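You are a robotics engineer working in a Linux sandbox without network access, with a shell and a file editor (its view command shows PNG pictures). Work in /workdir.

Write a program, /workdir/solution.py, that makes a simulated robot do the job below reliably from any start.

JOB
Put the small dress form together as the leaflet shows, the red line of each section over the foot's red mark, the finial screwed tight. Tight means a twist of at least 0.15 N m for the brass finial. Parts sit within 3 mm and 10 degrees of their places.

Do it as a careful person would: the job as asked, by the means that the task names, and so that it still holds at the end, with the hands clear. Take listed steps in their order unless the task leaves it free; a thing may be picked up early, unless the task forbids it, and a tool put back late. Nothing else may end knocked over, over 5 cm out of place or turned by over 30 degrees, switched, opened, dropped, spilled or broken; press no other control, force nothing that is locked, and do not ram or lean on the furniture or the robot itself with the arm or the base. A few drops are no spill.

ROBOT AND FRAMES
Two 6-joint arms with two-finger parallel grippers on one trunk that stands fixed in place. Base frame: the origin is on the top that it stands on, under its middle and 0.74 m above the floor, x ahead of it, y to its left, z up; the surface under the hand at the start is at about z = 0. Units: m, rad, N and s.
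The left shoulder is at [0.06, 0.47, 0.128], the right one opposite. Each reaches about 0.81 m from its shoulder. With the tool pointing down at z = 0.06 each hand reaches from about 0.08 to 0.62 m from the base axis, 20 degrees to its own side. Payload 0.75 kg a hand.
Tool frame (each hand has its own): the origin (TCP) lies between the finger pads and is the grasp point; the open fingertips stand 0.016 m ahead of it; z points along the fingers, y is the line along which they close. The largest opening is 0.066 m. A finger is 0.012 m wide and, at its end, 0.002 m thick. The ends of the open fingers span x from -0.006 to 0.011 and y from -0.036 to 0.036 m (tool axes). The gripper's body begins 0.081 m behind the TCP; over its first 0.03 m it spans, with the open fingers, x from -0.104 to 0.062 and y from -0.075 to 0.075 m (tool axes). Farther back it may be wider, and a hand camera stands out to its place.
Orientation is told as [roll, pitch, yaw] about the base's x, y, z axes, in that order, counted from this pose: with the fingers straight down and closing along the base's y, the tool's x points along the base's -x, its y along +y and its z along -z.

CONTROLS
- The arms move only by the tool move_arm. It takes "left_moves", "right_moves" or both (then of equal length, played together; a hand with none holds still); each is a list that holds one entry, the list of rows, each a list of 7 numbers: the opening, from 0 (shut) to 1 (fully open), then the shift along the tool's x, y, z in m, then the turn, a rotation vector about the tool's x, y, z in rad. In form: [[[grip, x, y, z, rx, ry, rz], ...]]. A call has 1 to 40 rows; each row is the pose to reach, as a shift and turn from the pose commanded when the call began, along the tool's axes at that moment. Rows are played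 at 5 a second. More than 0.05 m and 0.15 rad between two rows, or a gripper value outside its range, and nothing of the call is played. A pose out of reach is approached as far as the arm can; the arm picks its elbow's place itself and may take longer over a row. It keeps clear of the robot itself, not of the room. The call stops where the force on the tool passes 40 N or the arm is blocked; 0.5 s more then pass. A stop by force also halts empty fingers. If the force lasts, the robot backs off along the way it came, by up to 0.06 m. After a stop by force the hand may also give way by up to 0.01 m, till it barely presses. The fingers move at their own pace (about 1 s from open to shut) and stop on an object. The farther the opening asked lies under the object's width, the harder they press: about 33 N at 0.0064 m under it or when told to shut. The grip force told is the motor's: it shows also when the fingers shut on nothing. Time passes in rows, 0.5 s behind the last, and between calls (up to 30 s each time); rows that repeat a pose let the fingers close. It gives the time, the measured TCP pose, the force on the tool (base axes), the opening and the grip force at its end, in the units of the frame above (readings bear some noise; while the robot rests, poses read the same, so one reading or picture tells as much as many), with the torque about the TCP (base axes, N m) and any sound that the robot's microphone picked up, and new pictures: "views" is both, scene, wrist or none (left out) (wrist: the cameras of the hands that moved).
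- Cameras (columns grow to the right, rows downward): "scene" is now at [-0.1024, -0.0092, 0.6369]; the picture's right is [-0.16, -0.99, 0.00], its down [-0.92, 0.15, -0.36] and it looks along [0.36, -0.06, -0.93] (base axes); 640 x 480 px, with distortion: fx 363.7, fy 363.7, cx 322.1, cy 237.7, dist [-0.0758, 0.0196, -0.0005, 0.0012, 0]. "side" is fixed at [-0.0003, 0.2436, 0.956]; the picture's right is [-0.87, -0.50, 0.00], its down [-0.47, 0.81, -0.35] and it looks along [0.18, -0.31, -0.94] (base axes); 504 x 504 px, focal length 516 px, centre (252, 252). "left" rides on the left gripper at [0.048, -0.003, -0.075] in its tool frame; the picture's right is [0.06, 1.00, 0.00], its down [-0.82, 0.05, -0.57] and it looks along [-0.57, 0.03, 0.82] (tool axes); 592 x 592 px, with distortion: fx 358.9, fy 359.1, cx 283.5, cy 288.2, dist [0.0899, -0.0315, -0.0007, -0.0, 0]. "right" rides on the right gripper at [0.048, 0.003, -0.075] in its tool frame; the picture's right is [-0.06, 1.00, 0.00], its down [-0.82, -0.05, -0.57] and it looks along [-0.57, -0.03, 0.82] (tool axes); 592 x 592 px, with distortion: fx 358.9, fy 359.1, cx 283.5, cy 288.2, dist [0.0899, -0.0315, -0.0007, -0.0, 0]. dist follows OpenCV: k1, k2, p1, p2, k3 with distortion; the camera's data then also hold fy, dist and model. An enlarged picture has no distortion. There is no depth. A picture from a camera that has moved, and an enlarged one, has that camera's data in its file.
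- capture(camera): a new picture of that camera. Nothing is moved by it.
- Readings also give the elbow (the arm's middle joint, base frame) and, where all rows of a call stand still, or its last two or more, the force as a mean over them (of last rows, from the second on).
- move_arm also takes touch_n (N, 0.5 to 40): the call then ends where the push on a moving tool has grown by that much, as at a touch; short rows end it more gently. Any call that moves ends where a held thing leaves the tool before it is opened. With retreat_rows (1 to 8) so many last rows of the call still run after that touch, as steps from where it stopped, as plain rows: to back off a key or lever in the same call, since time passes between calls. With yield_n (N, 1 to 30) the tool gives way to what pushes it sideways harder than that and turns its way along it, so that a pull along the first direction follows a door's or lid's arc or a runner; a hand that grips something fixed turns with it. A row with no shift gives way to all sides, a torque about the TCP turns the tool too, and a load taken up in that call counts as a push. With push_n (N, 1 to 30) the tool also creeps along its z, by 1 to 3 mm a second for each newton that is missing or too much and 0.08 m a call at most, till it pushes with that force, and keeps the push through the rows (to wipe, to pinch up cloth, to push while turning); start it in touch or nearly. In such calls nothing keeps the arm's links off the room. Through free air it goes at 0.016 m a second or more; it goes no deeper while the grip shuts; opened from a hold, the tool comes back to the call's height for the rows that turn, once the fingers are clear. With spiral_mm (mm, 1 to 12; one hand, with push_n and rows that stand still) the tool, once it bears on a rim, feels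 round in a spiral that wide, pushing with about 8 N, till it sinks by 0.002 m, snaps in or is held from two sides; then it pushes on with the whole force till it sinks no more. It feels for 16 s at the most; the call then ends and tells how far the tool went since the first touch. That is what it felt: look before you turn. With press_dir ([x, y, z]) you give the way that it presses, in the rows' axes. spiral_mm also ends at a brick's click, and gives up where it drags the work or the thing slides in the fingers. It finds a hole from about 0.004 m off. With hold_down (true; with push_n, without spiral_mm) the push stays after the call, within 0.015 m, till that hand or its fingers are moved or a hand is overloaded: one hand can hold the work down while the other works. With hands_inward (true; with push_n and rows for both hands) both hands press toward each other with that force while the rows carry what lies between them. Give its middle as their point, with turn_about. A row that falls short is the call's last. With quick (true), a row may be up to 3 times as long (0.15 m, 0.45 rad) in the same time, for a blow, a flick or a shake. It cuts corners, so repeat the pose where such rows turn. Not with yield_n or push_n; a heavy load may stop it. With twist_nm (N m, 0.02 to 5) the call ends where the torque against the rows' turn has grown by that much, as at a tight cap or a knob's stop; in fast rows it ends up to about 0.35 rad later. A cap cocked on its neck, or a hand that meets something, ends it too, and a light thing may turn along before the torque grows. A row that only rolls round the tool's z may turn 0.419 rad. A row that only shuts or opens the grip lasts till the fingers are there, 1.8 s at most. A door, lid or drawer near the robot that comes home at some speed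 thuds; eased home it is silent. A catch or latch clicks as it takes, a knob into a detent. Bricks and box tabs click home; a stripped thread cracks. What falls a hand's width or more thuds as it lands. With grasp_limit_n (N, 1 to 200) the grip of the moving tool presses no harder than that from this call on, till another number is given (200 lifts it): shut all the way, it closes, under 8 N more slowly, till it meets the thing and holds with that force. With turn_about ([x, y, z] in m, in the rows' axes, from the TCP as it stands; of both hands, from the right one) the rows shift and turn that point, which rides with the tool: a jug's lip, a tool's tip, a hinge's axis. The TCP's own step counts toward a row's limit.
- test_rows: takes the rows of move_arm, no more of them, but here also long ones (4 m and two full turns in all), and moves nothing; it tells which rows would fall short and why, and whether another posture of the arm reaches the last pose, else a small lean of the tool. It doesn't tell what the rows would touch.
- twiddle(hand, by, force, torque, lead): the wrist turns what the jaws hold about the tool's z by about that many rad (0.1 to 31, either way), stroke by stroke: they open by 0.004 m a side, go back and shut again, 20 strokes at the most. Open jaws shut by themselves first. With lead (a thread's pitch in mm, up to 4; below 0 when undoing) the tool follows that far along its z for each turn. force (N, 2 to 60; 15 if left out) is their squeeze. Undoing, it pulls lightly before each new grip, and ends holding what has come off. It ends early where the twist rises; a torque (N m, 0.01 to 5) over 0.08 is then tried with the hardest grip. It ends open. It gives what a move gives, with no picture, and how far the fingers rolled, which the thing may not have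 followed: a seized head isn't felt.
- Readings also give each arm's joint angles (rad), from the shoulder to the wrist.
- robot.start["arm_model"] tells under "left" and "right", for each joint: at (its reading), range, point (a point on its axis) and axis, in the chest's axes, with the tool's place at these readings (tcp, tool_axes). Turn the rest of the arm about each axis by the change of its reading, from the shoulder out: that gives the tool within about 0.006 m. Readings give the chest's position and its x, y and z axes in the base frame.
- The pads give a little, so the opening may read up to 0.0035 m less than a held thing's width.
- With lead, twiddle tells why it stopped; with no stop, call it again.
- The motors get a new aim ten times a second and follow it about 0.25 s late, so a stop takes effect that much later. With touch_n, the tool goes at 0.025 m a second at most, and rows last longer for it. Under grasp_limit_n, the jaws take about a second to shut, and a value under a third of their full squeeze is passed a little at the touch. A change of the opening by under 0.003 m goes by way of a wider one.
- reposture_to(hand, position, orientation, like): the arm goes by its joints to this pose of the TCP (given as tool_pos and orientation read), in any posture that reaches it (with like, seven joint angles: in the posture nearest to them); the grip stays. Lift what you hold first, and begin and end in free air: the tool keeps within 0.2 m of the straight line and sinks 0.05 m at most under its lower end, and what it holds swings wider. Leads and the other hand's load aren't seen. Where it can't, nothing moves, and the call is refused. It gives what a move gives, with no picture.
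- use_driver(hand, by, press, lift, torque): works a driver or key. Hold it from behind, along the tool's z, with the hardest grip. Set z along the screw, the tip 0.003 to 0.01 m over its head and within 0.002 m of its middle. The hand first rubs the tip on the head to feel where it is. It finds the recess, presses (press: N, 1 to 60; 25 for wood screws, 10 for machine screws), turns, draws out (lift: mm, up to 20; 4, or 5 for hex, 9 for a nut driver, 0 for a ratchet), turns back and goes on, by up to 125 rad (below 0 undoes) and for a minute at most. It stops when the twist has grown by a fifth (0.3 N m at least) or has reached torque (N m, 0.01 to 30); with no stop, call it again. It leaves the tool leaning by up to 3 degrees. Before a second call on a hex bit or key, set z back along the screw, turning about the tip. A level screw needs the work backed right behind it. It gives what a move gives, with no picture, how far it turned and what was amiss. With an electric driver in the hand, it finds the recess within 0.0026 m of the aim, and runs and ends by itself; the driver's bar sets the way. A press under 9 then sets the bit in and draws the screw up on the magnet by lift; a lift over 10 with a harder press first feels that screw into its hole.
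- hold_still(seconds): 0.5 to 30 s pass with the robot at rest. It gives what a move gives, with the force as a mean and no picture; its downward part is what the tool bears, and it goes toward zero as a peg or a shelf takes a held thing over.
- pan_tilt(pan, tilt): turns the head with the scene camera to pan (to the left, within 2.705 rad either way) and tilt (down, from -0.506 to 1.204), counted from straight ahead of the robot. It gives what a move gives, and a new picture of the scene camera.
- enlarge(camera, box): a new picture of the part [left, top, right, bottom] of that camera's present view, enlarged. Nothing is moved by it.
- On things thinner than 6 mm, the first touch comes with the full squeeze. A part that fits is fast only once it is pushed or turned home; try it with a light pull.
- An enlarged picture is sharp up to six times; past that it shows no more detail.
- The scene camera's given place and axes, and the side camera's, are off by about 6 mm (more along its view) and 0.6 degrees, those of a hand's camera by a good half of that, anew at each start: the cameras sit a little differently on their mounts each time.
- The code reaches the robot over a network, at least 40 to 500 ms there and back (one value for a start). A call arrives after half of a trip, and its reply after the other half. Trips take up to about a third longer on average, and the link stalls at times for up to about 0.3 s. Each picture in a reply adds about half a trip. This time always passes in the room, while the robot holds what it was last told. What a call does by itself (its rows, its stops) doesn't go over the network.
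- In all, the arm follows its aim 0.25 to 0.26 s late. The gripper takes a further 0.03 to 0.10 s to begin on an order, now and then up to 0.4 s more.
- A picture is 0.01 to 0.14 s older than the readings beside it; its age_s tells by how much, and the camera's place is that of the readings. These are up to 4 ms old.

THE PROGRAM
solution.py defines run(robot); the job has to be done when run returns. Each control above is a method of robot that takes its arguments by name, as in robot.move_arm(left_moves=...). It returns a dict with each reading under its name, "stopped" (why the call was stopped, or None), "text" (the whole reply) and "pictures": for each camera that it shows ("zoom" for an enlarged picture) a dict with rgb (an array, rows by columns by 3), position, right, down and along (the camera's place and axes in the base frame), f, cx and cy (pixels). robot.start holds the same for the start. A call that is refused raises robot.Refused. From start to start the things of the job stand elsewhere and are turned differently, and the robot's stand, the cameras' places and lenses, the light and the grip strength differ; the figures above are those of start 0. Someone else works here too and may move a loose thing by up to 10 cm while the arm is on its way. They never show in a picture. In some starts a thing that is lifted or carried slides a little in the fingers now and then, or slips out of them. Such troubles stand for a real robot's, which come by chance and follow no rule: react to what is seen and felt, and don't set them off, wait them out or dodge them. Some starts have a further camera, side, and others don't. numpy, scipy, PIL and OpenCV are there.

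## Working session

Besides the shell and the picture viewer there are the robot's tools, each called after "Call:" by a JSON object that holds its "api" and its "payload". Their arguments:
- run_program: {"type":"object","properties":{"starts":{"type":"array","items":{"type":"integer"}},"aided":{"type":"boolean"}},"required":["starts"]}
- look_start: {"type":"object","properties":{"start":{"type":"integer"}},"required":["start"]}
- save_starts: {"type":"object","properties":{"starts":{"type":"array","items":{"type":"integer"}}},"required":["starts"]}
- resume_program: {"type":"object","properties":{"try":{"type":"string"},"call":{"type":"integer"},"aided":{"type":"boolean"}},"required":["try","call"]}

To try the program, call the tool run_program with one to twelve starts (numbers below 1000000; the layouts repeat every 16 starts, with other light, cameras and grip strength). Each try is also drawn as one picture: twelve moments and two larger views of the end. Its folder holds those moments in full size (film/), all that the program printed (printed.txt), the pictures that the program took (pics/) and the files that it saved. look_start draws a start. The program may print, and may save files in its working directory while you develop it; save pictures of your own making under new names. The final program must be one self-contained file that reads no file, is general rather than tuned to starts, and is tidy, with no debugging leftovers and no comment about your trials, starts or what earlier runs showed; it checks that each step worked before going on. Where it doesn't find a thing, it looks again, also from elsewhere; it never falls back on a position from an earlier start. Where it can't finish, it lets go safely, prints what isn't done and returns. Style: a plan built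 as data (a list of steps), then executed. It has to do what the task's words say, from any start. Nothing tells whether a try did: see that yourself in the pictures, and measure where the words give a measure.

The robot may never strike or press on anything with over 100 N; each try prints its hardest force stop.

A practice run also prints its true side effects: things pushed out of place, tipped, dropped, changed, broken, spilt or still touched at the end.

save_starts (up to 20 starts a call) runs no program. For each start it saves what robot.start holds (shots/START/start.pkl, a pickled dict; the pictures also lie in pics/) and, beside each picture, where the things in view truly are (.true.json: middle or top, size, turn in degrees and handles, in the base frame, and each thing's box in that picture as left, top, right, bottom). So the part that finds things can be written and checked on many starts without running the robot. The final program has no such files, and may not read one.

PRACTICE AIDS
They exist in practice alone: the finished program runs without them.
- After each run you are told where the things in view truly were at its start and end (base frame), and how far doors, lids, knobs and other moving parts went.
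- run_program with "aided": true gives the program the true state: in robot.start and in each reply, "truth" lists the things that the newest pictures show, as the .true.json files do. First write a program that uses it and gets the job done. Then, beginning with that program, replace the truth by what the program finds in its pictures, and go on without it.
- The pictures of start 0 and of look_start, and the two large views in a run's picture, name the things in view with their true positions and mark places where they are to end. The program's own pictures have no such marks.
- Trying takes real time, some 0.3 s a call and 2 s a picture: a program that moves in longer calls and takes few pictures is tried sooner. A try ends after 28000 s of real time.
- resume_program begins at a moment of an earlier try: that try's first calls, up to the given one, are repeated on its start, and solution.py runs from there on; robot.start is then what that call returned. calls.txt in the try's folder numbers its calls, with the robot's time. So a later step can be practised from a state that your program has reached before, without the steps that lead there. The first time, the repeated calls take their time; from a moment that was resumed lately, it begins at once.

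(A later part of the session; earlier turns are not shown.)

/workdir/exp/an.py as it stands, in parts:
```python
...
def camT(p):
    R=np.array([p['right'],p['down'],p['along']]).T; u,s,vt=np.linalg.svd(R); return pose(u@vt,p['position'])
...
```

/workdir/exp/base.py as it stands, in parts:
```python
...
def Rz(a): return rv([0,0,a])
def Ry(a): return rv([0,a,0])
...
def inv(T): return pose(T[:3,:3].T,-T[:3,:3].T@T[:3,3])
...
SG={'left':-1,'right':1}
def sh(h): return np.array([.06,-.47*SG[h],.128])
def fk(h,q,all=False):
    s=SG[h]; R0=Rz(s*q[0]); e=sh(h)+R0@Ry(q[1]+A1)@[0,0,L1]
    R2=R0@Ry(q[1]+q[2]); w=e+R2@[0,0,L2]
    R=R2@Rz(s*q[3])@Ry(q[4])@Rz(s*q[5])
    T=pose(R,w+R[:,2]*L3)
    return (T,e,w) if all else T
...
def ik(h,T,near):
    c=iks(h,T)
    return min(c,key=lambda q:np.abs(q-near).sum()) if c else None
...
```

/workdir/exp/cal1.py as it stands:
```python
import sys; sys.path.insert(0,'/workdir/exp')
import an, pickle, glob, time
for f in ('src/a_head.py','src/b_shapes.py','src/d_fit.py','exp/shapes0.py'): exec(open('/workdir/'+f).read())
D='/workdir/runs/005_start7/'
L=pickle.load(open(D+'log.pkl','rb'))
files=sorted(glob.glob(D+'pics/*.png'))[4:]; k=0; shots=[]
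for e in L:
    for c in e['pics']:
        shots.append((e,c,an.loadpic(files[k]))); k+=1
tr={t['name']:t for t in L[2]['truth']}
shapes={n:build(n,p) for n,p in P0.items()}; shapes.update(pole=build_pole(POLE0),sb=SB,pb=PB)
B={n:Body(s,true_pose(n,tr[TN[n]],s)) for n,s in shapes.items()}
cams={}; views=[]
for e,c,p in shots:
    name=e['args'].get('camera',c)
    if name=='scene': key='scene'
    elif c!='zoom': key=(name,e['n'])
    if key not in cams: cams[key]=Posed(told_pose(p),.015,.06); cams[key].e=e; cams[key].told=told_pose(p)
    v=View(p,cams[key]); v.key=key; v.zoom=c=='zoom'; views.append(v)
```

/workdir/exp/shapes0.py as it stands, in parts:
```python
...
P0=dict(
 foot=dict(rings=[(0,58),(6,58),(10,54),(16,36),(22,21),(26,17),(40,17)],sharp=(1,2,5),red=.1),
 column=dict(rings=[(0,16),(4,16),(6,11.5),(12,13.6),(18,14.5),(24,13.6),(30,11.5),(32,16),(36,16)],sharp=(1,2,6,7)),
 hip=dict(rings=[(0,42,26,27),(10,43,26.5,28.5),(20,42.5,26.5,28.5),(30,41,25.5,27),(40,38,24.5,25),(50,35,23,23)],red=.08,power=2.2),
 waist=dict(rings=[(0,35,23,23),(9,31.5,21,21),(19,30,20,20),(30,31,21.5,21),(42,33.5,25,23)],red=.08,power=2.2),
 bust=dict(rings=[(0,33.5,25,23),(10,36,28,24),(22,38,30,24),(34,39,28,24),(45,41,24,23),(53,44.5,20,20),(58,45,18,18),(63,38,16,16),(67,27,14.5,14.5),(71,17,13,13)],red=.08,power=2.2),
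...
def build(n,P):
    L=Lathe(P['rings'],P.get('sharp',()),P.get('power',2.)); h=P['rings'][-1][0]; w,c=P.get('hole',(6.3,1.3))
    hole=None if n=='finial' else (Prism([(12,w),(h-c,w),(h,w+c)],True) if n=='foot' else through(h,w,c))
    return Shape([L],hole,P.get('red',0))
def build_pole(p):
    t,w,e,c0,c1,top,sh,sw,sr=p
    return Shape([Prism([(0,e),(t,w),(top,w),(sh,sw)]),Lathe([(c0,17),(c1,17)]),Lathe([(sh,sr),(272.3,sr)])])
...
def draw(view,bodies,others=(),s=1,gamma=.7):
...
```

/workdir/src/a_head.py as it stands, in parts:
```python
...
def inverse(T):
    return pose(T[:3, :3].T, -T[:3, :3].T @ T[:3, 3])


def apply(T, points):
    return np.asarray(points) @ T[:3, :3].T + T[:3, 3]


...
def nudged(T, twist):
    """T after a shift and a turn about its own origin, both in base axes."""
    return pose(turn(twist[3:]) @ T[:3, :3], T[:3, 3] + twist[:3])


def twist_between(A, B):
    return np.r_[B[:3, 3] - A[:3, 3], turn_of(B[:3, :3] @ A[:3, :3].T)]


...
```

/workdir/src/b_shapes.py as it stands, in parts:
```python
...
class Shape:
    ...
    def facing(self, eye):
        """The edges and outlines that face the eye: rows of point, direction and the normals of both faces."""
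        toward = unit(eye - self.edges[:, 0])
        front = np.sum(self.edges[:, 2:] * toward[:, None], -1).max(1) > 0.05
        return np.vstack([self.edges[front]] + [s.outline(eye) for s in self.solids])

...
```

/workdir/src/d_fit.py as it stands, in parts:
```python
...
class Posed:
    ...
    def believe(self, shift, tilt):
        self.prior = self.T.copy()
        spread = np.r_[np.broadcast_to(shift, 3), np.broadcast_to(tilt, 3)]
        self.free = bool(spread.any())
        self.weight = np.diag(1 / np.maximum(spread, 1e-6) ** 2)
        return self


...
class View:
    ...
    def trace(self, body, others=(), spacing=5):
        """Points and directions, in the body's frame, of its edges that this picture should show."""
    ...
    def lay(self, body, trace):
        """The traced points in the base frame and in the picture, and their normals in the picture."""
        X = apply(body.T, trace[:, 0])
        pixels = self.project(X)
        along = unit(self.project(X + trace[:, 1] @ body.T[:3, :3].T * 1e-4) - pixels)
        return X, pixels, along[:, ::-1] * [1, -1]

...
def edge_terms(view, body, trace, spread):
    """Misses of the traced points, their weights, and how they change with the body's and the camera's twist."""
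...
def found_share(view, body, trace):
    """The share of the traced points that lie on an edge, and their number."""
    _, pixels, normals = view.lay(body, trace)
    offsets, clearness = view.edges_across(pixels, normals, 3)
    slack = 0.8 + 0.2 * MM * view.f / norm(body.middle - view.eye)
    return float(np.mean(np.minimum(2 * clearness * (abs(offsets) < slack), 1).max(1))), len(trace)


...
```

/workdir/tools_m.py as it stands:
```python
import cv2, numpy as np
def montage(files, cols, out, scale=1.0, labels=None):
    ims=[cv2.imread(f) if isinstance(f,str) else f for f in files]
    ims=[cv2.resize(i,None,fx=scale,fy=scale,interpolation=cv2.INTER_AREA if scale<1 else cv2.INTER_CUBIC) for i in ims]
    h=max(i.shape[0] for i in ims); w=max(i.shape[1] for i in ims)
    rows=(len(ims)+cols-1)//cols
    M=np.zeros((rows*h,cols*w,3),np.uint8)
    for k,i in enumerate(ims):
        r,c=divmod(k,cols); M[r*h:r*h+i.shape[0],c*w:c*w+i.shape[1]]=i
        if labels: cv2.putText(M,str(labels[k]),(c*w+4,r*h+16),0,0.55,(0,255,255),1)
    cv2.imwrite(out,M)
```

View /workdir/tmp/m0.png

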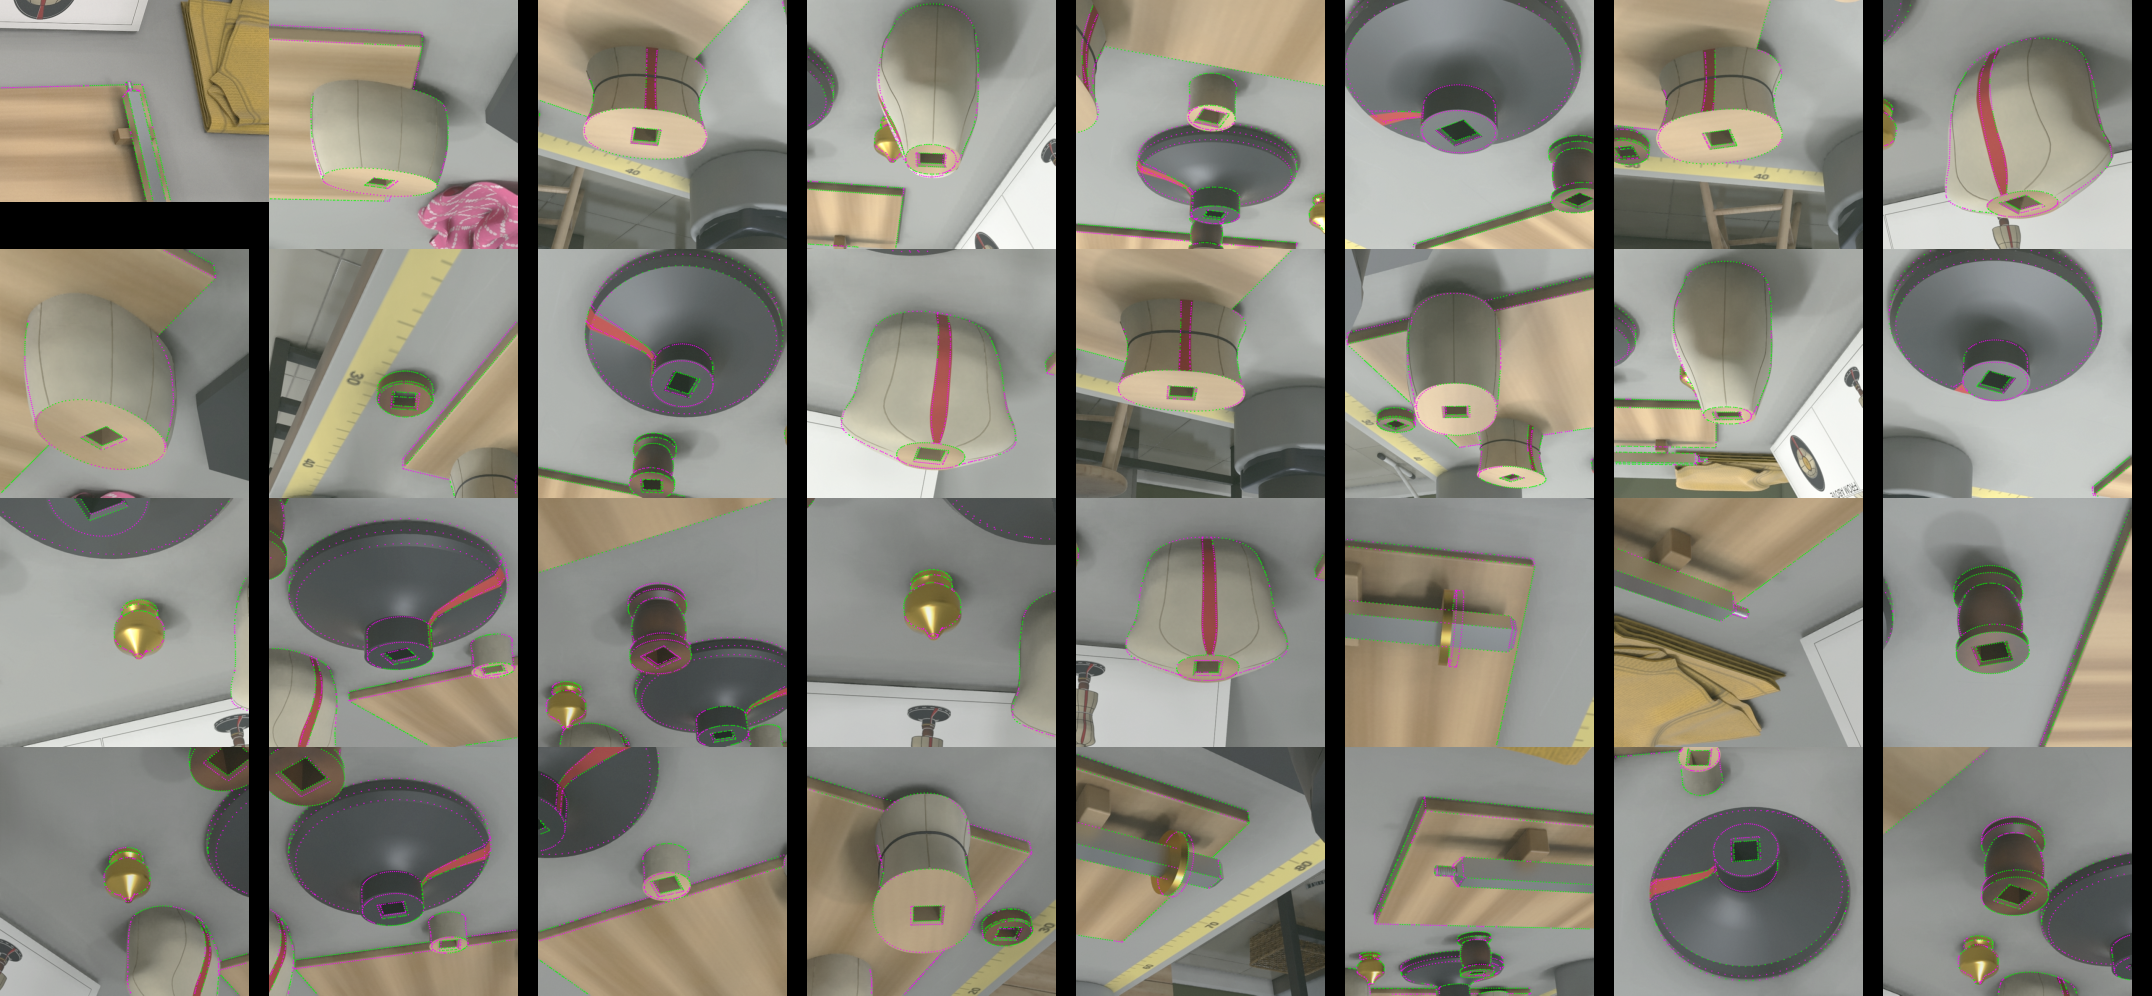

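```bash
cd /workdir; cat > exp/cal2.py <<'E'
exec(open('/workdir/exp/cal1.py').read())
import copy, os
from scipy.spatial import cKDTree
for k,T in pickle.load(open('tmp/cams.pkl','rb')).items(): cams[k].T=T
POLE=[2,6,4.5,29,32,258,262,3,2.5]
P=copy.deepcopy(P0)
P['foot']['rings']=[(0,58),(6,58),(10,55),(16,38),(22,23),(26,18),(40,18)]
for n in P:
    P[n]['rings']=[list(map(float,r)) for r in P[n]['rings']]; P[n].setdefault('power',2.); P[n]['hole']=[6.3,1.3]; P[n].setdefault('red',0)
P['pole']={'v':POLE}
if os.path.exists('tmp/P.pkl'):
    P,BT=pickle.load(open('tmp/P.pkl','rb'))
else: BT=None
def mk(n,p): return build_pole(p['v']) if n=='pole' else build(n,p)
def plist(n):
    if n=='pole': return [('v',i,None,.1,1.5) for i in range(9)]
    p=P[n]; out=[]
    for i,r in enumerate(p['rings']):
        out+=[('rings',i,j,.1,1.5) for j in range(1,len(r))]
        if i in p.get('sharp',()) or i==len(p['rings'])-1: out.append(('rings',i,0,.1,1. if i<len(p['rings'])-1 else .3))
    if n!='finial': out+=[('hole',0,None,.1,.5),('hole',1,None,.1,.5)]
    if p['red']: out.append(('red',None,None,.004,.03))
    if n in('hip','waist','bust','neck'): out.append(('power',None,None,.03,.2))
    return out
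def add(p,k,d):
    a,i,j=k[:3]
    if i is None: p[a]+=d
    elif j is None: p[a][i]+=d
    else: p[a][i][j]+=d
for n in P: B[n].shape=mk(n,P[n])
for n,b in B.items():
    b.believe([.0004,.0004,.00005 if n!='pole' else .0003],[1e-4,1e-4,.008] if n not in('plate','neck','column') else [1e-4,1e-4,.008])
    if BT: b.T=BT[n]
free=[*B.values(),*cams.values()]; slots={p:slice(6*k,6*k+6) for k,p in enumerate(free)}
o=6*len(free); PS={}
for n in P: PS[n]=slice(o,o+len(plist(n))); o+=len(plist(n))
N=o+2
for spread in eval(sys.argv[1]):
    pert={}
    for n in P:
        pert[n]=[]
        for k in plist(n):
            q=copy.deepcopy(P[n]); add(q,k,k[3]); pert[n].append(mk(n,q))
    H=np.zeros((N,N)); g=np.zeros(N); tot={}
    for p,s in slots.items(): H[s,s]+=p.weight; g[s]+=p.weight@twist_between(p.T,p.prior)
    for n in P: H[PS[n],PS[n]]+=np.diag([4/k[4]**2 for k in plist(n)])
    H[-2:,-2:]+=np.eye(2)*1
    for v in views:
        if v.key=='scene' and not v.zoom: continue
        for n,b in B.items():
            t=v.trace(b,B.values())
            if len(t)<8: continue
            m,w,jb,jc=edge_terms(v,b,t,spread if v.zoom else max(1.2,spread/2))
            X,px,nr=v.lay(b,t)
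            idx=np.r_[slots[b],slots[v.camera],N-2,N-1]; J=np.c_[jb,jc,nr*(1 if not v.zoom else 1)]
            if n in P and v.zoom:
                eye=apply(inverse(b.T),v.eye); cols=[]
                for k,s in zip(plist(n),pert[n]):
                    rows=s.facing(eye); d,i=cKDTree(np.c_[rows[:,0],rows[:,1]*.002]).query(np.c_[t[:,0],t[:,1]*.002])
                    c=np.sum(jb[:,:3]*((rows[i,0]-t[:,0])@b.T[:3,:3].T),1)/k[3]; c[d>.001]=0; cols.append(c)
                J=np.c_[J,np.array(cols).T]; idx=np.r_[idx,PS[n]]; w=w*max(1,len(t)/60)**.7
                a=tot.setdefault(n,[0,0,0,0]); f=found_share(v,b,t); a[0]+=(w*m*m).sum(); a[1]+=w.sum(); a[2]+=f[0]*f[1]; a[3]+=f[1]
            H[np.ix_(idx,idx)]+=J.T*w@J; g[idx]+=J.T*w@m
    d=np.linalg.solve(H,g)
    for p,s in slots.items(): p.T=nudged(p.T,d[s])
    for n in P:
        for k,x in zip(plist(n),d[PS[n]]): add(P[n],k,x)
        B[n].shape=mk(n,P[n])
    print(spread,{n:'%.2f/%.2f'%(np.sqrt(a[0]/a[1]),a[2]/a[3]) for n,a in tot.items()},d[-2:].round(2),flush=True)
pickle.dump((P,{n:b.T for n,b in B.items()}),open('tmp/P.pkl','wb'))
pickle.dump({k:c.T for k,c in cams.items()},open('tmp/cams.pkl','wb'))
for n in P:
    print(n,{k:np.round(v,2).tolist() if k!='rings' else [tuple(np.round(r,1).tolist()) for r in v] for k,v in P[n].items()}, (twist_between(B[n].prior,B[n].T)*[1e3,1e3,1e3,57,57,57]).round(1))
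Z=[v for v in views if v.zoom][10:]
an.montage([draw(Z[i],list(B.values()))[::-1,::-1] for i in (10,13,0,11,22,18,16,20,28,8,3,6)],4,'tmp/m0.png',.85)
E
time python3 exp/cal2.py "(6,6,5,5,4,4,3,3,3,2,2,2,1.5,1.5)"
```

```text
6 {'foot': '2.73/0.49', 'column': '1.74/0.71', 'waist': '2.07/0.56', 'bust': '2.42/0.51', 'neck': '2.19/0.50', 'finial': '2.50/0.53', 'hip': '2.32/0.54', 'plate': '1.78/0.74', 'pole': '1.41/0.76'} [0.11 0.36]
6 {'foot': '1.39/0.80', 'column': '1.40/0.82', 'waist': '1.17/0.86', 'bust': '1.47/0.79', 'neck': '1.40/0.79', 'finial': '1.90/0.59', 'hip': '1.41/0.80', 'plate': '1.51/0.77', 'pole': '0.94/0.87'} [0.1  0.27]
5 {'foot': '1.08/0.84', 'column': '1.15/0.83', 'waist': '0.92/0.89', 'bust': '1.24/0.83', 'neck': '1.23/0.79', 'finial': '1.34/0.76', 'hip': '1.09/0.87', 'plate': '1.36/0.76', 'pole': '0.72/0.89'} [0.1 0.2]
5 {'foot': '1.03/0.85', 'column': '1.03/0.85', 'waist': '0.85/0.90', 'bust': '1.20/0.84', 'neck': '1.20/0.80', 'finial': '1.17/0.81', 'hip': '0.99/0.89', 'plate': '1.33/0.76', 'pole': '0.68/0.90'} [0.1 0.2]
4 {'foot': '0.87/0.85', 'column': '0.84/0.87', 'waist': '0.73/0.92', 'bust': '1.08/0.84', 'neck': '1.06/0.80', 'finial': '0.98/0.82', 'hip': '0.85/0.90', 'plate': '1.18/0.76', 'pole': '0.58/0.90'} [0.08 0.19]
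4 {'foot': '0.85/0.85', 'column': '0.81/0.87', 'waist': '0.67/0.93', 'bust': '1.04/0.85', 'neck': '1.03/0.82', 'finial': '0.94/0.84', 'hip': '0.78/0.91', 'plate': '1.16/0.77', 'pole': '0.57/0.90'} [0.08 0.17]
3 {'foot': '0.70/0.85', 'column': '0.68/0.87', 'waist': '0.55/0.93', 'bust': '0.87/0.86', 'neck': '0.75/0.82', 'finial': '0.82/0.84', 'hip': '0.63/0.91', 'plate': '0.99/0.78', 'pole': '0.49/0.90'} [0.07 0.14]
3 {'foot': '0.68/0.85', 'column': '0.66/0.87', 'waist': '0.54/0.92', 'bust': '0.81/0.88', 'neck': '0.56/0.87', 'finial': '0.80/0.84', 'hip': '0.62/0.91', 'plate': '0.98/0.78', 'pole': '0.47/0.90'} [0.07 0.14]
3 {'foot': '0.68/0.85', 'column': '0.66/0.87', 'waist': '0.51/0.92', 'bust': '0.77/0.89', 'neck': '0.52/0.87', 'finial': '0.79/0.84', 'hip': '0.60/0.92', 'plate': '0.99/0.78', 'pole': '0.45/0.90'} [0.07 0.14]
2 {'foot': '0.57/0.86', 'column': '0.54/0.87', 'waist': '0.39/0.93', 'bust': '0.62/0.90', 'neck': '0.37/0.87', 'finial': '0.69/0.84', 'hip': '0.51/0.92', 'plate': '0.81/0.78', 'pole': '0.39/0.90'} [0.07 0.11]
2 {'foot': '0.56/0.85', 'column': '0.53/0.88', 'waist': '0.39/0.92', 'bust': '0.59/0.90', 'neck': '0.36/0.86', 'finial': '0.67/0.83', 'hip': '0.49/0.91', 'plate': '0.81/0.77', 'pole': '0.38/0.91'} [0.07 0.12]
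2 {'foot': '0.56/0.85', 'column': '0.53/0.87', 'waist': '0.38/0.92', 'bust': '0.58/0.90', 'neck': '0.36/0.86', 'finial': '0.67/0.84', 'hip': '0.47/0.92', 'plate': '0.81/0.77', 'pole': '0.38/0.91'} [0.07 0.12]
1.5 {'foot': '0.50/0.85', 'column': '0.47/0.87', 'waist': '0.35/0.92', 'bust': '0.52/0.90', 'neck': '0.32/0.86', 'finial': '0.60/0.84', 'hip': '0.41/0.93', 'plate': '0.69/0.76', 'pole': '0.35/0.91'} [0.07 0.12]
1.5 {'foot': '0.50/0.85', 'column': '0.47/0.87', 'waist': '0.35/0.92', 'bust': '0.51/0.90', 'neck': '0.33/0.86', 'finial': '0.59/0.84', 'hip': '0.39/0.93', 'plate': '0.68/0.77', 'pole': '0.35/0.91'} [0.07 0.12]
foot {'rings': [(0.0, 57.3), (8.4, 58.1), (12.5, 55.2), (16.0, 39.5), (22.0, 22.2), (26.5, 17.8), (40.7, 18.1)], 'sharp': [1, 2, 5], 'red': 0.1, 'power': 2.0, 'hole': [6.41, 1.53]} [ 0.2 -0.4 -0.2 -0.   0.   0.3]
column {'rings': [(0.0, 15.7), (4.2, 16.0), (7.4, 12.5), (12.0, 14.2), (18.0, 14.8), (24.0, 14.4), (30.4, 8.5), (32.3, 15.9), (36.5, 16.1)], 'sharp': [1, 2, 6, 7], 'power': 2.0, 'hole': [6.42, 1.51], 'red': 0} [ 0.  -0.2  0.1  0.  -0.   0.4]
hip {'rings': [(0.0, 42.9, 26.6, 28.0), (10.0, 43.3, 26.6, 28.9), (20.0, 43.3, 26.6, 29.0), (30.0, 42.2, 26.3, 25.5), (40.0, 39.6, 25.6, 23.5), (50.6, 35.1, 24.1, 23.6)], 'red': 0.08, 'power': 2.34, 'hole': [6.38, 1.54]} [-0.1  1.3  0.   0.   0.  -0.6]
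waist {'rings': [(0.0, 35.0, 24.2, 23.6), (9.0, 31.8, 22.8, 20.2), (19.0, 29.6, 22.0, 20.0), (30.0, 31.1, 22.6, 20.7), (42.5, 34.2, 25.0, 22.1)], 'red': 0.09, 'power': 2.33, 'hole': [6.38, 1.55]} [-0.4  0.8  0.  -0.   0.  -0.4]
bust {'rings': [(0.0, 33.7, 24.3, 22.0), (10.0, 36.0, 29.0, 22.8), (22.0, 37.4, 32.0, 23.5), (34.0, 39.0, 30.4, 23.8), (45.0, 41.5, 25.3, 22.9), (53.0, 45.1, 21.0, 19.8), (58.0, 44.5, 18.5, 18.3), (63.0, 39.6, 16.5, 16.8), (67.0, 31.7, 15.3, 15.6), (71.8, 17.0, 14.0, 14.6)], 'red': 0.09, 'power': 2.35, 'hole': [6.37, 1.55]} [ 1.3  0.5  0.1 -0.   0.   0.2]
neck {'rings': [(0.0, 13.4, 13.2, 13.3), (10.0, 13.2, 12.1, 12.6), (20.3, 13.7, 13.6, 13.7)], 'power': 1.99, 'hole': [6.38, 1.57], 'red': 0} [ 0.4  0.2  0.1 -0.  -0.   0. ]
plate {'rings': [(0.0, 14.6), (0.9, 15.7), (8.2, 16.0), (8.9, 15.6)], 'sharp': [1, 2], 'power': 2.0, 'hole': [6.51, 1.34], 'red': 0} [-0.8  0.1  0.   0.  -0.  -0.2]
finial {'rings': [(0.0, 9.5), (3.3, 10.0), (5.5, 8.0), (9.0, 11.0), (13.0, 13.3), (17.0, 13.2), (20.0, 13.3), (23.0, 11.1), (26.0, 6.5), (31.5, 1.8)], 'sharp': [1, 2], 'power': 2.0, 'hole': [6.3, 1.3], 'red': 0} [-0.   0.1 -0.1  0.  -0.   0. ]
pole {'v': [2.88, 6.05, 4.64, 29.97, 34.03, 258.23, 261.8, 3.12, 2.89]} [-0.5 -2.1  0.5  0.   0.   0.3]
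real	1m43.178s
user	1m46.519s
sys	0m0.839s
```

View /workdir/tmp/m0.png

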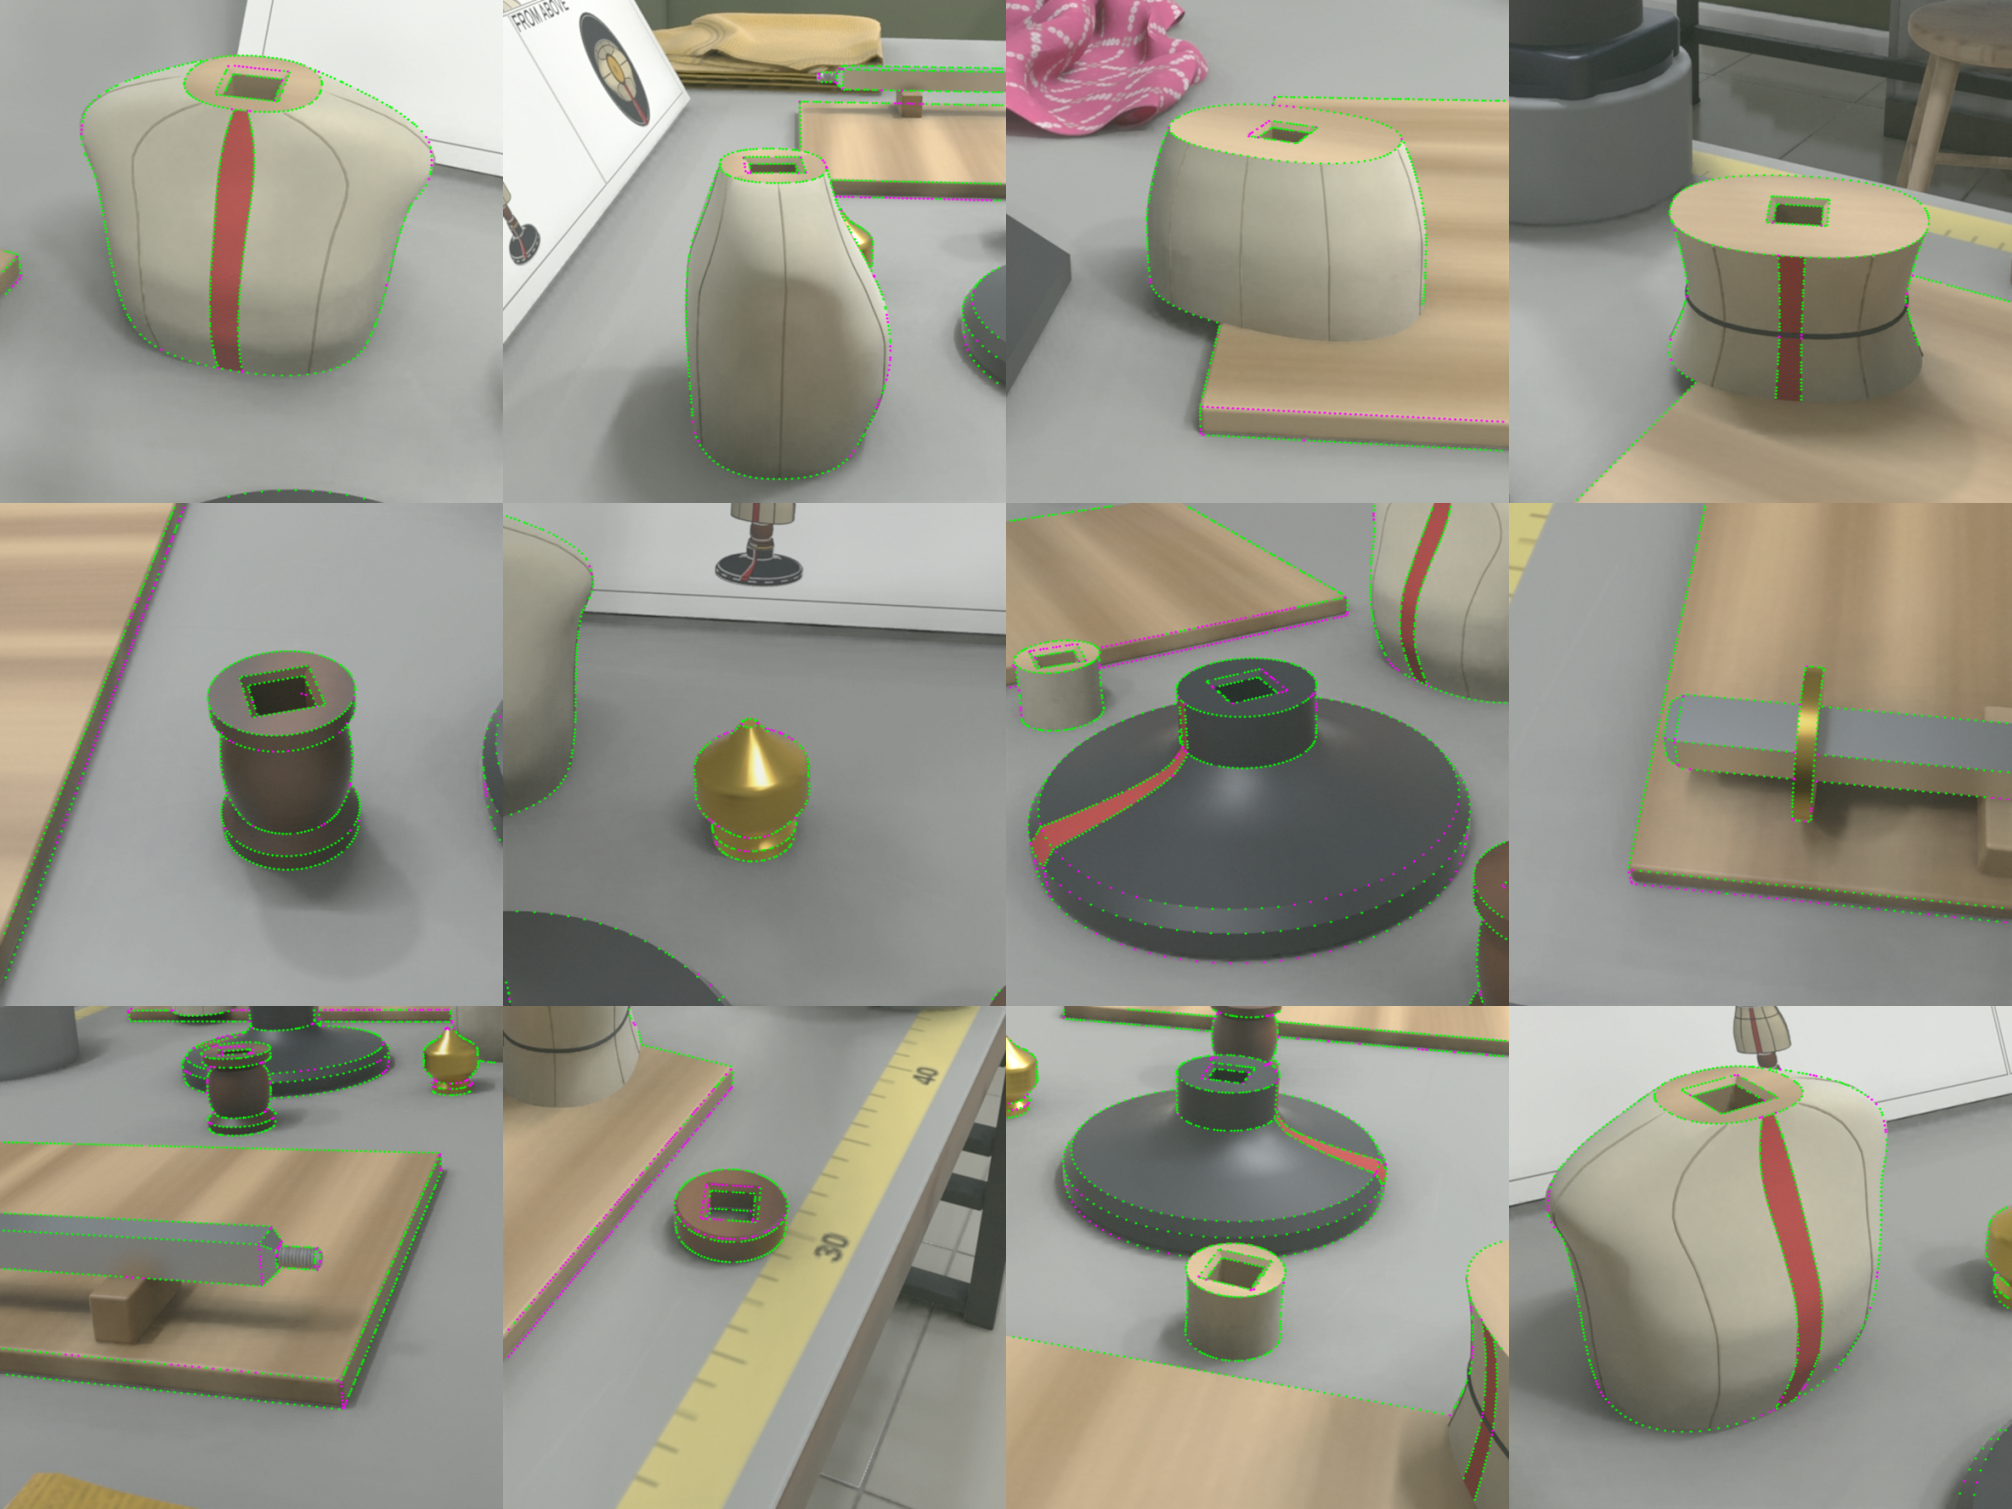

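```bash
cd /workdir; python3 - <<'E'
import pickle
P,BT=pickle.load(open('tmp/P.pkl','rb'))
for n,h in dict(foot=40,column=36,hip=50,waist=42,bust=71,neck=20,plate=9,finial=30.4).items():
    s=h/P[n]['rings'][-1][0]
    for r in P[n]['rings']: r[0]*=s
    P[n]['hole']=[6.4,1.5]
P['column']['rings']=[[0,16],[4,16],[7,12.5],[12,14.2],[18,14.8],[24,14.2],[29,12.5],[32,16],[36,16]]
P['plate']['rings']=[[0,15.2],[.8,16],[8.2,16],[9,15.2]]
P['foot']['rings'][0][1]=58
P['finial']['rings']=[[0,10],[3,10],[5.5,8],[9,11],[13,13.3],[17,13.4],[20,13],[23,10],[26,5.5],[30.4,2]]
pickle.dump((P,BT),open('tmp/P.pkl','wb'))
E
sed -i "s/if i in p.get('sharp',()) or i==len(p\['rings'\])-1: out.append(('rings',i,0,.1,1. if i<len(p\['rings'\])-1 else .3))/if i in p.get('sharp',()): out.append(('rings',i,0,.1,.3))/; s/            if len(t)<8: continue/            if len(t)<8 or (v.zoom and n in ('sb','pb')): continue/; s/b.believe(\[.0004,.0004,.00005 if n!='pole' else .0003\]/b.believe([.0006,.0006,.0003 if n not in ('foot','bust') else .00005]/" exp/cal2.py
sed -i "s/^SB=.*/SB=Shape([Prism([(.3,-94.8,94.8,-134.8,134.8),(7.7,-94.8,94.8,-134.8,134.8)])])/; s/^PB=.*/PB=Shape([Prism([(.3,-84.8,84.8,-144.8,144.8),(7.7,-84.8,84.8,-144.8,144.8)])])/" exp/shapes0.py
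python3 exp/cal2.py "(4,4,3,3,3,2,2,2,1.5,1.5)" | tail -10
cat > exp/cal3.py <<'E'
import sys; sys.path.insert(0,'/workdir/exp')
from an import *
from scipy.optimize import least_squares
L=pickle.load(open('runs/005_start7/log.pkl','rb')); C=pickle.load(open('tmp/cams.pkl','rb'))
def frames(h,q):
    s=SG[h]; R0=Rz(s*q[0]); T,e,w=fk(h,q,True); R2=R0@Ry(q[1]+q[2]); R3=R2@Rz(s*q[3])
    ax=np.array([[0,0,s],R0[:,1],R0[:,1],s*R2[:,2],R3[:,1],s*T[:3,2]]); pt=np.array([sh(h),sh(h),e,w,w,w])
    return T,ax,pt,e,w
def gravity(h,q):
    T,ax,pt,e,w=frames(h,q)
    M=[(.8,sh(h)+(e-sh(h))*.65,1),(.32,e+(w-e)*.35,2),(.41,e+(w-e)*.8,3),(.12,w+T[:3,2]*.045,4),(.65,T[:3,3]+T[:3,:3]@[-.018,0,-.095],5)]
    return np.array([sum(ax[j]@np.cross(p-pt[j],[0,0,-9.81*m]) for m,p,k in M if k>=j) for j in range(6)])
for h in SG:
    data=[]
    for k,Tc in C.items():
        if k[0]==h:
            e=L[k[1]-1]; q=ik(h,e['T'][h],e['q'][h]); qc=ik(h,e['cmd'][h],q); told=camT(e['pics'][h]); qp=ik(h,L[k[1]-2]['cmd'][h],q)
            data.append((q,qc,told,Tc,inv(e['T'][h])@told,qp))
    print(h)
    for q,qc,told,Tc,M,qp in data:
        qt=ik(h,Tc@inv(M),q)
        print(q.round(2),'true-read',np.degrees(qt-q).round(1),'read-cmd',np.degrees(q-qc).round(2),'g',gravity(h,q).round(2)[1:],''.join('+' if x>0 else '-' for x in qc-qp))
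E
python3 exp/cal3.py
```

```text
1.5 {'foot': '0.49/0.86', 'column': '0.44/0.87', 'waist': '0.38/0.91', 'bust': '0.51/0.90', 'neck': '0.28/0.86', 'finial': '0.59/0.81', 'hip': '0.35/0.94', 'plate': '0.49/0.87', 'pole': '0.34/0.90'} [0.08 0.11]
foot {'rings': [(0.0, 57.5), (7.8, 58.0), (12.0, 55.1), (15.7, 38.1), (21.6, 21.8), (25.9, 17.8), (40.0, 18.0)], 'sharp': [1, 2, 5], 'red': 0.1, 'power': 2.0, 'hole': [6.4, 1.52]} [ 0.2 -0.3 -0.1 -0.   0.   0.3]
column {'rings': [(0.0, 15.9), (3.8, 16.0), (7.0, 12.5), (12.0, 14.2), (18.0, 14.8), (24.0, 14.3), (28.7, 11.6), (31.9, 15.9), (36.0, 16.0)], 'sharp': [1, 2, 6, 7], 'power': 2.0, 'hole': [6.41, 1.5], 'red': 0} [ 0.   0.  -0.   0.  -0.   0.4]
hip {'rings': [(0.0, 43.1, 26.7, 28.1), (9.9, 43.2, 26.5, 28.8), (19.8, 43.2, 26.5, 29.0), (29.7, 42.0, 26.2, 25.4), (39.5, 39.4, 25.5, 23.3), (50.0, 35.1, 24.1, 23.6)], 'red': 0.08, 'power': 2.33, 'hole': [6.36, 1.55]} [-0.   0.8  0.2  0.   0.  -0.6]
waist {'rings': [(0.0, 35.1, 24.1, 23.5), (8.9, 31.6, 22.7, 19.8), (18.8, 29.6, 21.9, 19.9), (29.7, 31.0, 22.6, 20.7), (42.0, 34.1, 24.9, 22.1)], 'red': 0.09, 'power': 2.34, 'hole': [6.38, 1.54]} [-0.2  0.6 -0.   0.   0.  -0.3]
bust {'rings': [(0.0, 34.1, 24.9, 22.0), (9.9, 36.0, 29.1, 22.6), (21.8, 37.4, 32.0, 23.4), (33.6, 39.0, 30.3, 23.6), (44.5, 41.5, 25.3, 22.7), (52.4, 45.1, 21.0, 19.7), (57.4, 44.4, 18.5, 18.2), (62.3, 39.5, 16.5, 16.7), (66.3, 31.6, 15.3, 15.6), (71.0, 16.9, 14.0, 14.6)], 'red': 0.09, 'power': 2.34, 'hole': [6.36, 1.53]} [ 1.1  0.5  0.1 -0.   0.   0.2]
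neck {'rings': [(0.0, 13.5, 13.5, 13.6), (9.8, 13.1, 12.2, 12.5), (20.0, 13.6, 13.6, 13.7)], 'power': 2.0, 'hole': [6.37, 1.55], 'red': 0} [ 0.4  0.1  0.  -0.  -0.   0. ]
plate {'rings': [(0.0, 14.9), (0.6, 15.7), (7.9, 16.0), (9.0, 15.0)], 'sharp': [1, 2], 'power': 2.0, 'hole': [6.38, 1.54], 'red': 0} [-0.5 -0.1 -0.   0.  -0.  -0.2]
finial {'rings': [(0.0, 9.7), (3.0, 10.0), (5.3, 8.1), (9.0, 11.4), (13.0, 13.4), (17.0, 13.1), (20.0, 13.2), (23.0, 10.3), (26.0, 6.0), (30.4, 2.3)], 'sharp': [1, 2], 'power': 2.0, 'hole': [6.4, 1.5], 'red': 0} [-0.2  0.3 -0.2  0.  -0.   0. ]
pole {'v': [2.96, 6.03, 4.51, 30.02, 34.06, 258.2, 261.77, 3.1, 2.87]} [-0.4 -1.5  0.  -0.   0.   0.2]
left
[ 2.59  0.16  1.87 -0.33  1.79  2.7 ] true-read [-0.3 -0.9  0.5  2.3 -1.1 -2.4] read-cmd [-0.38 -0.07  0.23  0.05 -0.66 -0.31] g [ 4.78  2.68  0.24 -0.52 -0.  ] +++-++
[ 0.68 -0.07  1.92  0.45  1.52 -2.03] true-read [ 0.4 -1.   1.1  2.  -1.8 -1.9] read-cmd [ 0.26  1.39  0.05 -0.44 -0.03  0.18] g [ 4.03  3.24 -0.39 -0.21  0.  ] --++--
[ 0.59 -0.31  2.24  0.55  0.89 -1.12] true-read [ 0.2 -0.  -0.   1.4 -1.4 -1.7] read-cmd [ 0.    1.18 -0.02 -0.08  0.41 -0.18] g [ 2.99  3.64 -0.34  0.2   0.  ] --++-+
[ 1.05 -0.85  2.63  0.24  0.83 -0.43] true-read [ 1.1  0.2 -0.1  0.6 -1.6 -0.4] read-cmd [-0.5   0.77 -0.39  0.45  0.64 -0.76] g [ 0.25  3.95 -0.15  0.44  0.  ] +-+--+
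[ 0.82  0.16  1.76  0.52  1.19 -1.56] true-read [ 0.3 -0.4  0.5  1.8 -1.8 -2. ] read-cmd [ 0.12  0.37  0.34 -0.38  0.18  0.26] g [ 5.54  3.42 -0.41 -0.01  0.  ] -+-++-
[ 0.82  0.17  1.62  0.4   1.65 -2.19] true-read [ 0.3 -1.2  1.6  2.1 -2.1 -2.2] read-cmd [ 0.17  0.21  0.74 -0.15 -0.22  0.21] g [ 5.38  3.22 -0.35 -0.27  0.  ] -+--+-
[ 1.48 -0.11  2.13 -0.62  0.9   1.32] true-read [-0.7 -0.1 -0.1  2.1 -0.9 -2.9] read-cmd [-0.41  1.59 -0.09  0.6   0.05 -0.66] g [ 4.    3.45  0.37  0.1  -0.  ] +-++++
[ 2.11  0.02  1.95 -0.25  1.68  2.68] true-read [-0.3 -0.9  0.8  2.5 -1.1 -2.3] read-cmd [-0.52  0.25  0.2  -0.06 -0.   -0.71] g [ 4.17  2.86  0.21 -0.43 -0.  ] ++-+++
[ 2.87 -0.6   2.44 -0.47  1.41  1.8 ] true-read [-1.   0.1 -0.2  1.9 -1.3 -2.8] read-cmd [ 0.05  0.96 -0.35  0.25  0.38  0.21] g [ 0.98  3.37  0.41 -0.11 -0.  ] +-+---
[ 1.33 -0.2   1.91 -0.03  1.17  0.1 ] true-read [-0.2  0.2 -0.1  1.6 -1.1 -2.1] read-cmd [-0.14 -0.05  0.93 -0.08  0.36 -0.33] g [ 3.81  3.82  0.03  0.29 -0.  ] -+-+--
[ 1.56  0.54  1.11 -0.49  1.7   1.93] true-read [-0.7 -1.1  1.5  2.2 -1.5 -2.4] read-cmd [-0.16  0.06  1.31  0.39 -0.47 -0.18] g [ 7.46  3.37  0.43 -0.18 -0.  ] ++--++
[ 0.61  0.05  1.92  0.53  1.52 -2.17] true-read [ 0.3 -1.   1.2  2.2 -1.8 -2.2] read-cmd [ 0.34  1.65 -0.24 -0.47  0.05  0.41] g [ 4.51  3.02 -0.41 -0.31  0.  ] --++--
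[-0.71 -0.48  2.4   0.3   1.81 -2.67] true-read [-0.7 -1.3  0.8  1.6 -0.8 -2.5] read-cmd [ 0.29  0.55 -0.13  0.05 -0.25  0.19] g [ 1.16  2.88 -0.23 -0.47  0.  ] --+-+-
[ 0.35 -0.28  2.42  0.96  0.89 -1.73] true-read [ 0.4 -0.3  0.1  1.7 -1.7 -1.7] read-cmd [-0.68 -0.07  0.26 -0.32  0.51 -0.67] g [ 2.75  3.24 -0.45 -0.09 -0.  ] ++++-+
[ 0.8   0.61  0.97  0.44  1.75 -1.9 ] true-read [ 0.  -1.4  2.5  2.  -2.6 -2.6] read-cmd [-0.28  0.17  1.1   0.02 -0.19  0.14] g [ 7.76  3.39 -0.4  -0.15  0.  ] ++--+-
[ 1.51  0.18  1.67 -0.42  1.14  1.21] true-read [-0.7 -0.2  0.2  2.  -1.  -2.7] read-cmd [-0.06  1.91  0.07  0.35  0.4  -0.09] g [ 5.83  3.6   0.35  0.12 -0.  ] +-+--+
right
[ 1.53 -0.4   2.46 -0.48  0.54  0.74] true-read [-0.3  2.3 -1.4 -0.7 -0.2  1. ] read-cmd [-0.4   1.21  0.13  0.16  0.24 -0.38] g [ 2.41  3.62  0.18  0.38 -0.  ] +-+--+
[ 0.9  -0.67  2.51  0.3   0.85 -0.59] true-read [ 1.7  2.  -0.6 -1.1 -0.6  2.4] read-cmd [-0.16  1.21 -0.01  0.27 -0.22 -0.4 ] g [ 1.07  3.85 -0.2   0.38  0.  ] --+++-
[ 1.57  0.15  1.83 -0.59  1.11  1.58] true-read [-1.1  1.2 -1.2 -0.4  0.   0.1] read-cmd [-0.1  -0.02  0.64  0.43 -0.1  -0.14] g [ 5.43  3.37  0.42 -0.01 -0.  ] ++--++
[ 1.61  0.34  1.34 -0.49  1.38  1.41] true-read [-0.9  1.2 -1.4 -0.3  0.4  0.2] read-cmd [-0.09  0.1   1.13 -0.12 -0.4   0.37] g [ 6.73  3.63  0.43  0.06 -0.  ] ++-++-
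[ 1.22 -1.    2.46  0.07  1.59 -0.6 ] true-read [ 2.9  0.6  0.8 -0.9 -0.6  3.8] read-cmd [ 1.69  0.88 -0.14 -0.63 -0.42  1.69] g [-0.65  3.7  -0.11  0.16 -0.  ] --+++-
[ 1.49  0.17  1.74 -0.45  1.67  2.35] true-read [-1.3 -0.2  0.5 -1.  -0.5  0.1] read-cmd [-0.12 -0.21  0.84  0.48 -0.29 -0.23] g [ 5.2   3.    0.36 -0.37 -0.  ] ++--++
[ 0.87  0.79  0.75  0.31  2.   -2.42] true-read [ 0.2 -2.1  4.6 -1.2 -1.7  0.2] read-cmd [ 0.12  0.13  0.9  -0.36 -0.28  0.12] g [ 8.27  3.2  -0.26 -0.34  0.  ] -+-++-
[ 1.06 -0.39  2.25  0.03  0.81 -0.06] true-read [ 0.4  2.  -1.  -0.5  0.1  1.2] read-cmd [-0.3   1.45  0.1   0.39  0.06 -0.72] g [ 2.66  3.84 -0.02  0.43  0.  ] +-+--+
[ 1.12 -0.42  2.33  0.23  0.74 -0.43] true-read [ 1.1  1.8 -0.9 -0.9 -0.1  1.9] read-cmd [-0.15  1.41 -0.17 -0.12  0.37  0.13] g [ 2.47  3.8  -0.13  0.42  0.  ] +-++--
[ 1.55 -0.07  1.96 -0.23  0.82  0.49] true-read [-0.1  1.8 -1.6 -0.3  0.7  0.8] read-cmd [ 0.24 -0.08  1.08 -0.09 -0.45  0.55] g [ 4.55  3.78  0.15  0.38 -0.  ] ++--++
[ 1.28  0.28  1.53  0.39  1.02 -0.92] true-read [ 1.   1.  -0.9 -0.9  0.5  1.8] read-cmd [ 0.25  0.32  0.35 -0.49  0.04  0.77] g [ 6.56  3.76 -0.29  0.25  0.  ] -+-++-
[-0.33 -0.47  2.43  0.32  1.73 -2.59] true-read [ 0.8 -1.1  1.  -0.8  0.5  1.7] read-cmd [ 0.59  1.24  0.01  0.1  -0.6   0.68] g [ 1.21  2.87 -0.26 -0.44  0.  ] --+-+-
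[-0.3   0.21  1.82  0.52  1.64 -2.4 ] true-read [ 0.8 -0.4  0.9 -0.9  0.   1.3] read-cmd [-0.16  0.4   0.48 -0.44  0.13 -0.39] g [ 5.23  2.8  -0.38 -0.42  0.  ] ++-+-+
[ 0.92 -0.45  2.46  1.22  0.56  1.62] true-read [-0.3  2.2 -0.1  3.5  0.8 -3.9] read-cmd [ 0.24  1.24  0.12 -0.54 -0.43  0.15] g [ 2.15  3.67 -0.3   0.02 -0.  ] +-++-+
[ 1.52 -0.53  2.44 -0.34  0.86  0.76] true-read [-0.9  2.2 -1.  -0.3 -0.7  0.3] read-cmd [ 0.15  1.29  0.66 -0.13 -0.39  0.69] g [ 1.73  3.71  0.23  0.31 -0.  ] +---+-
```

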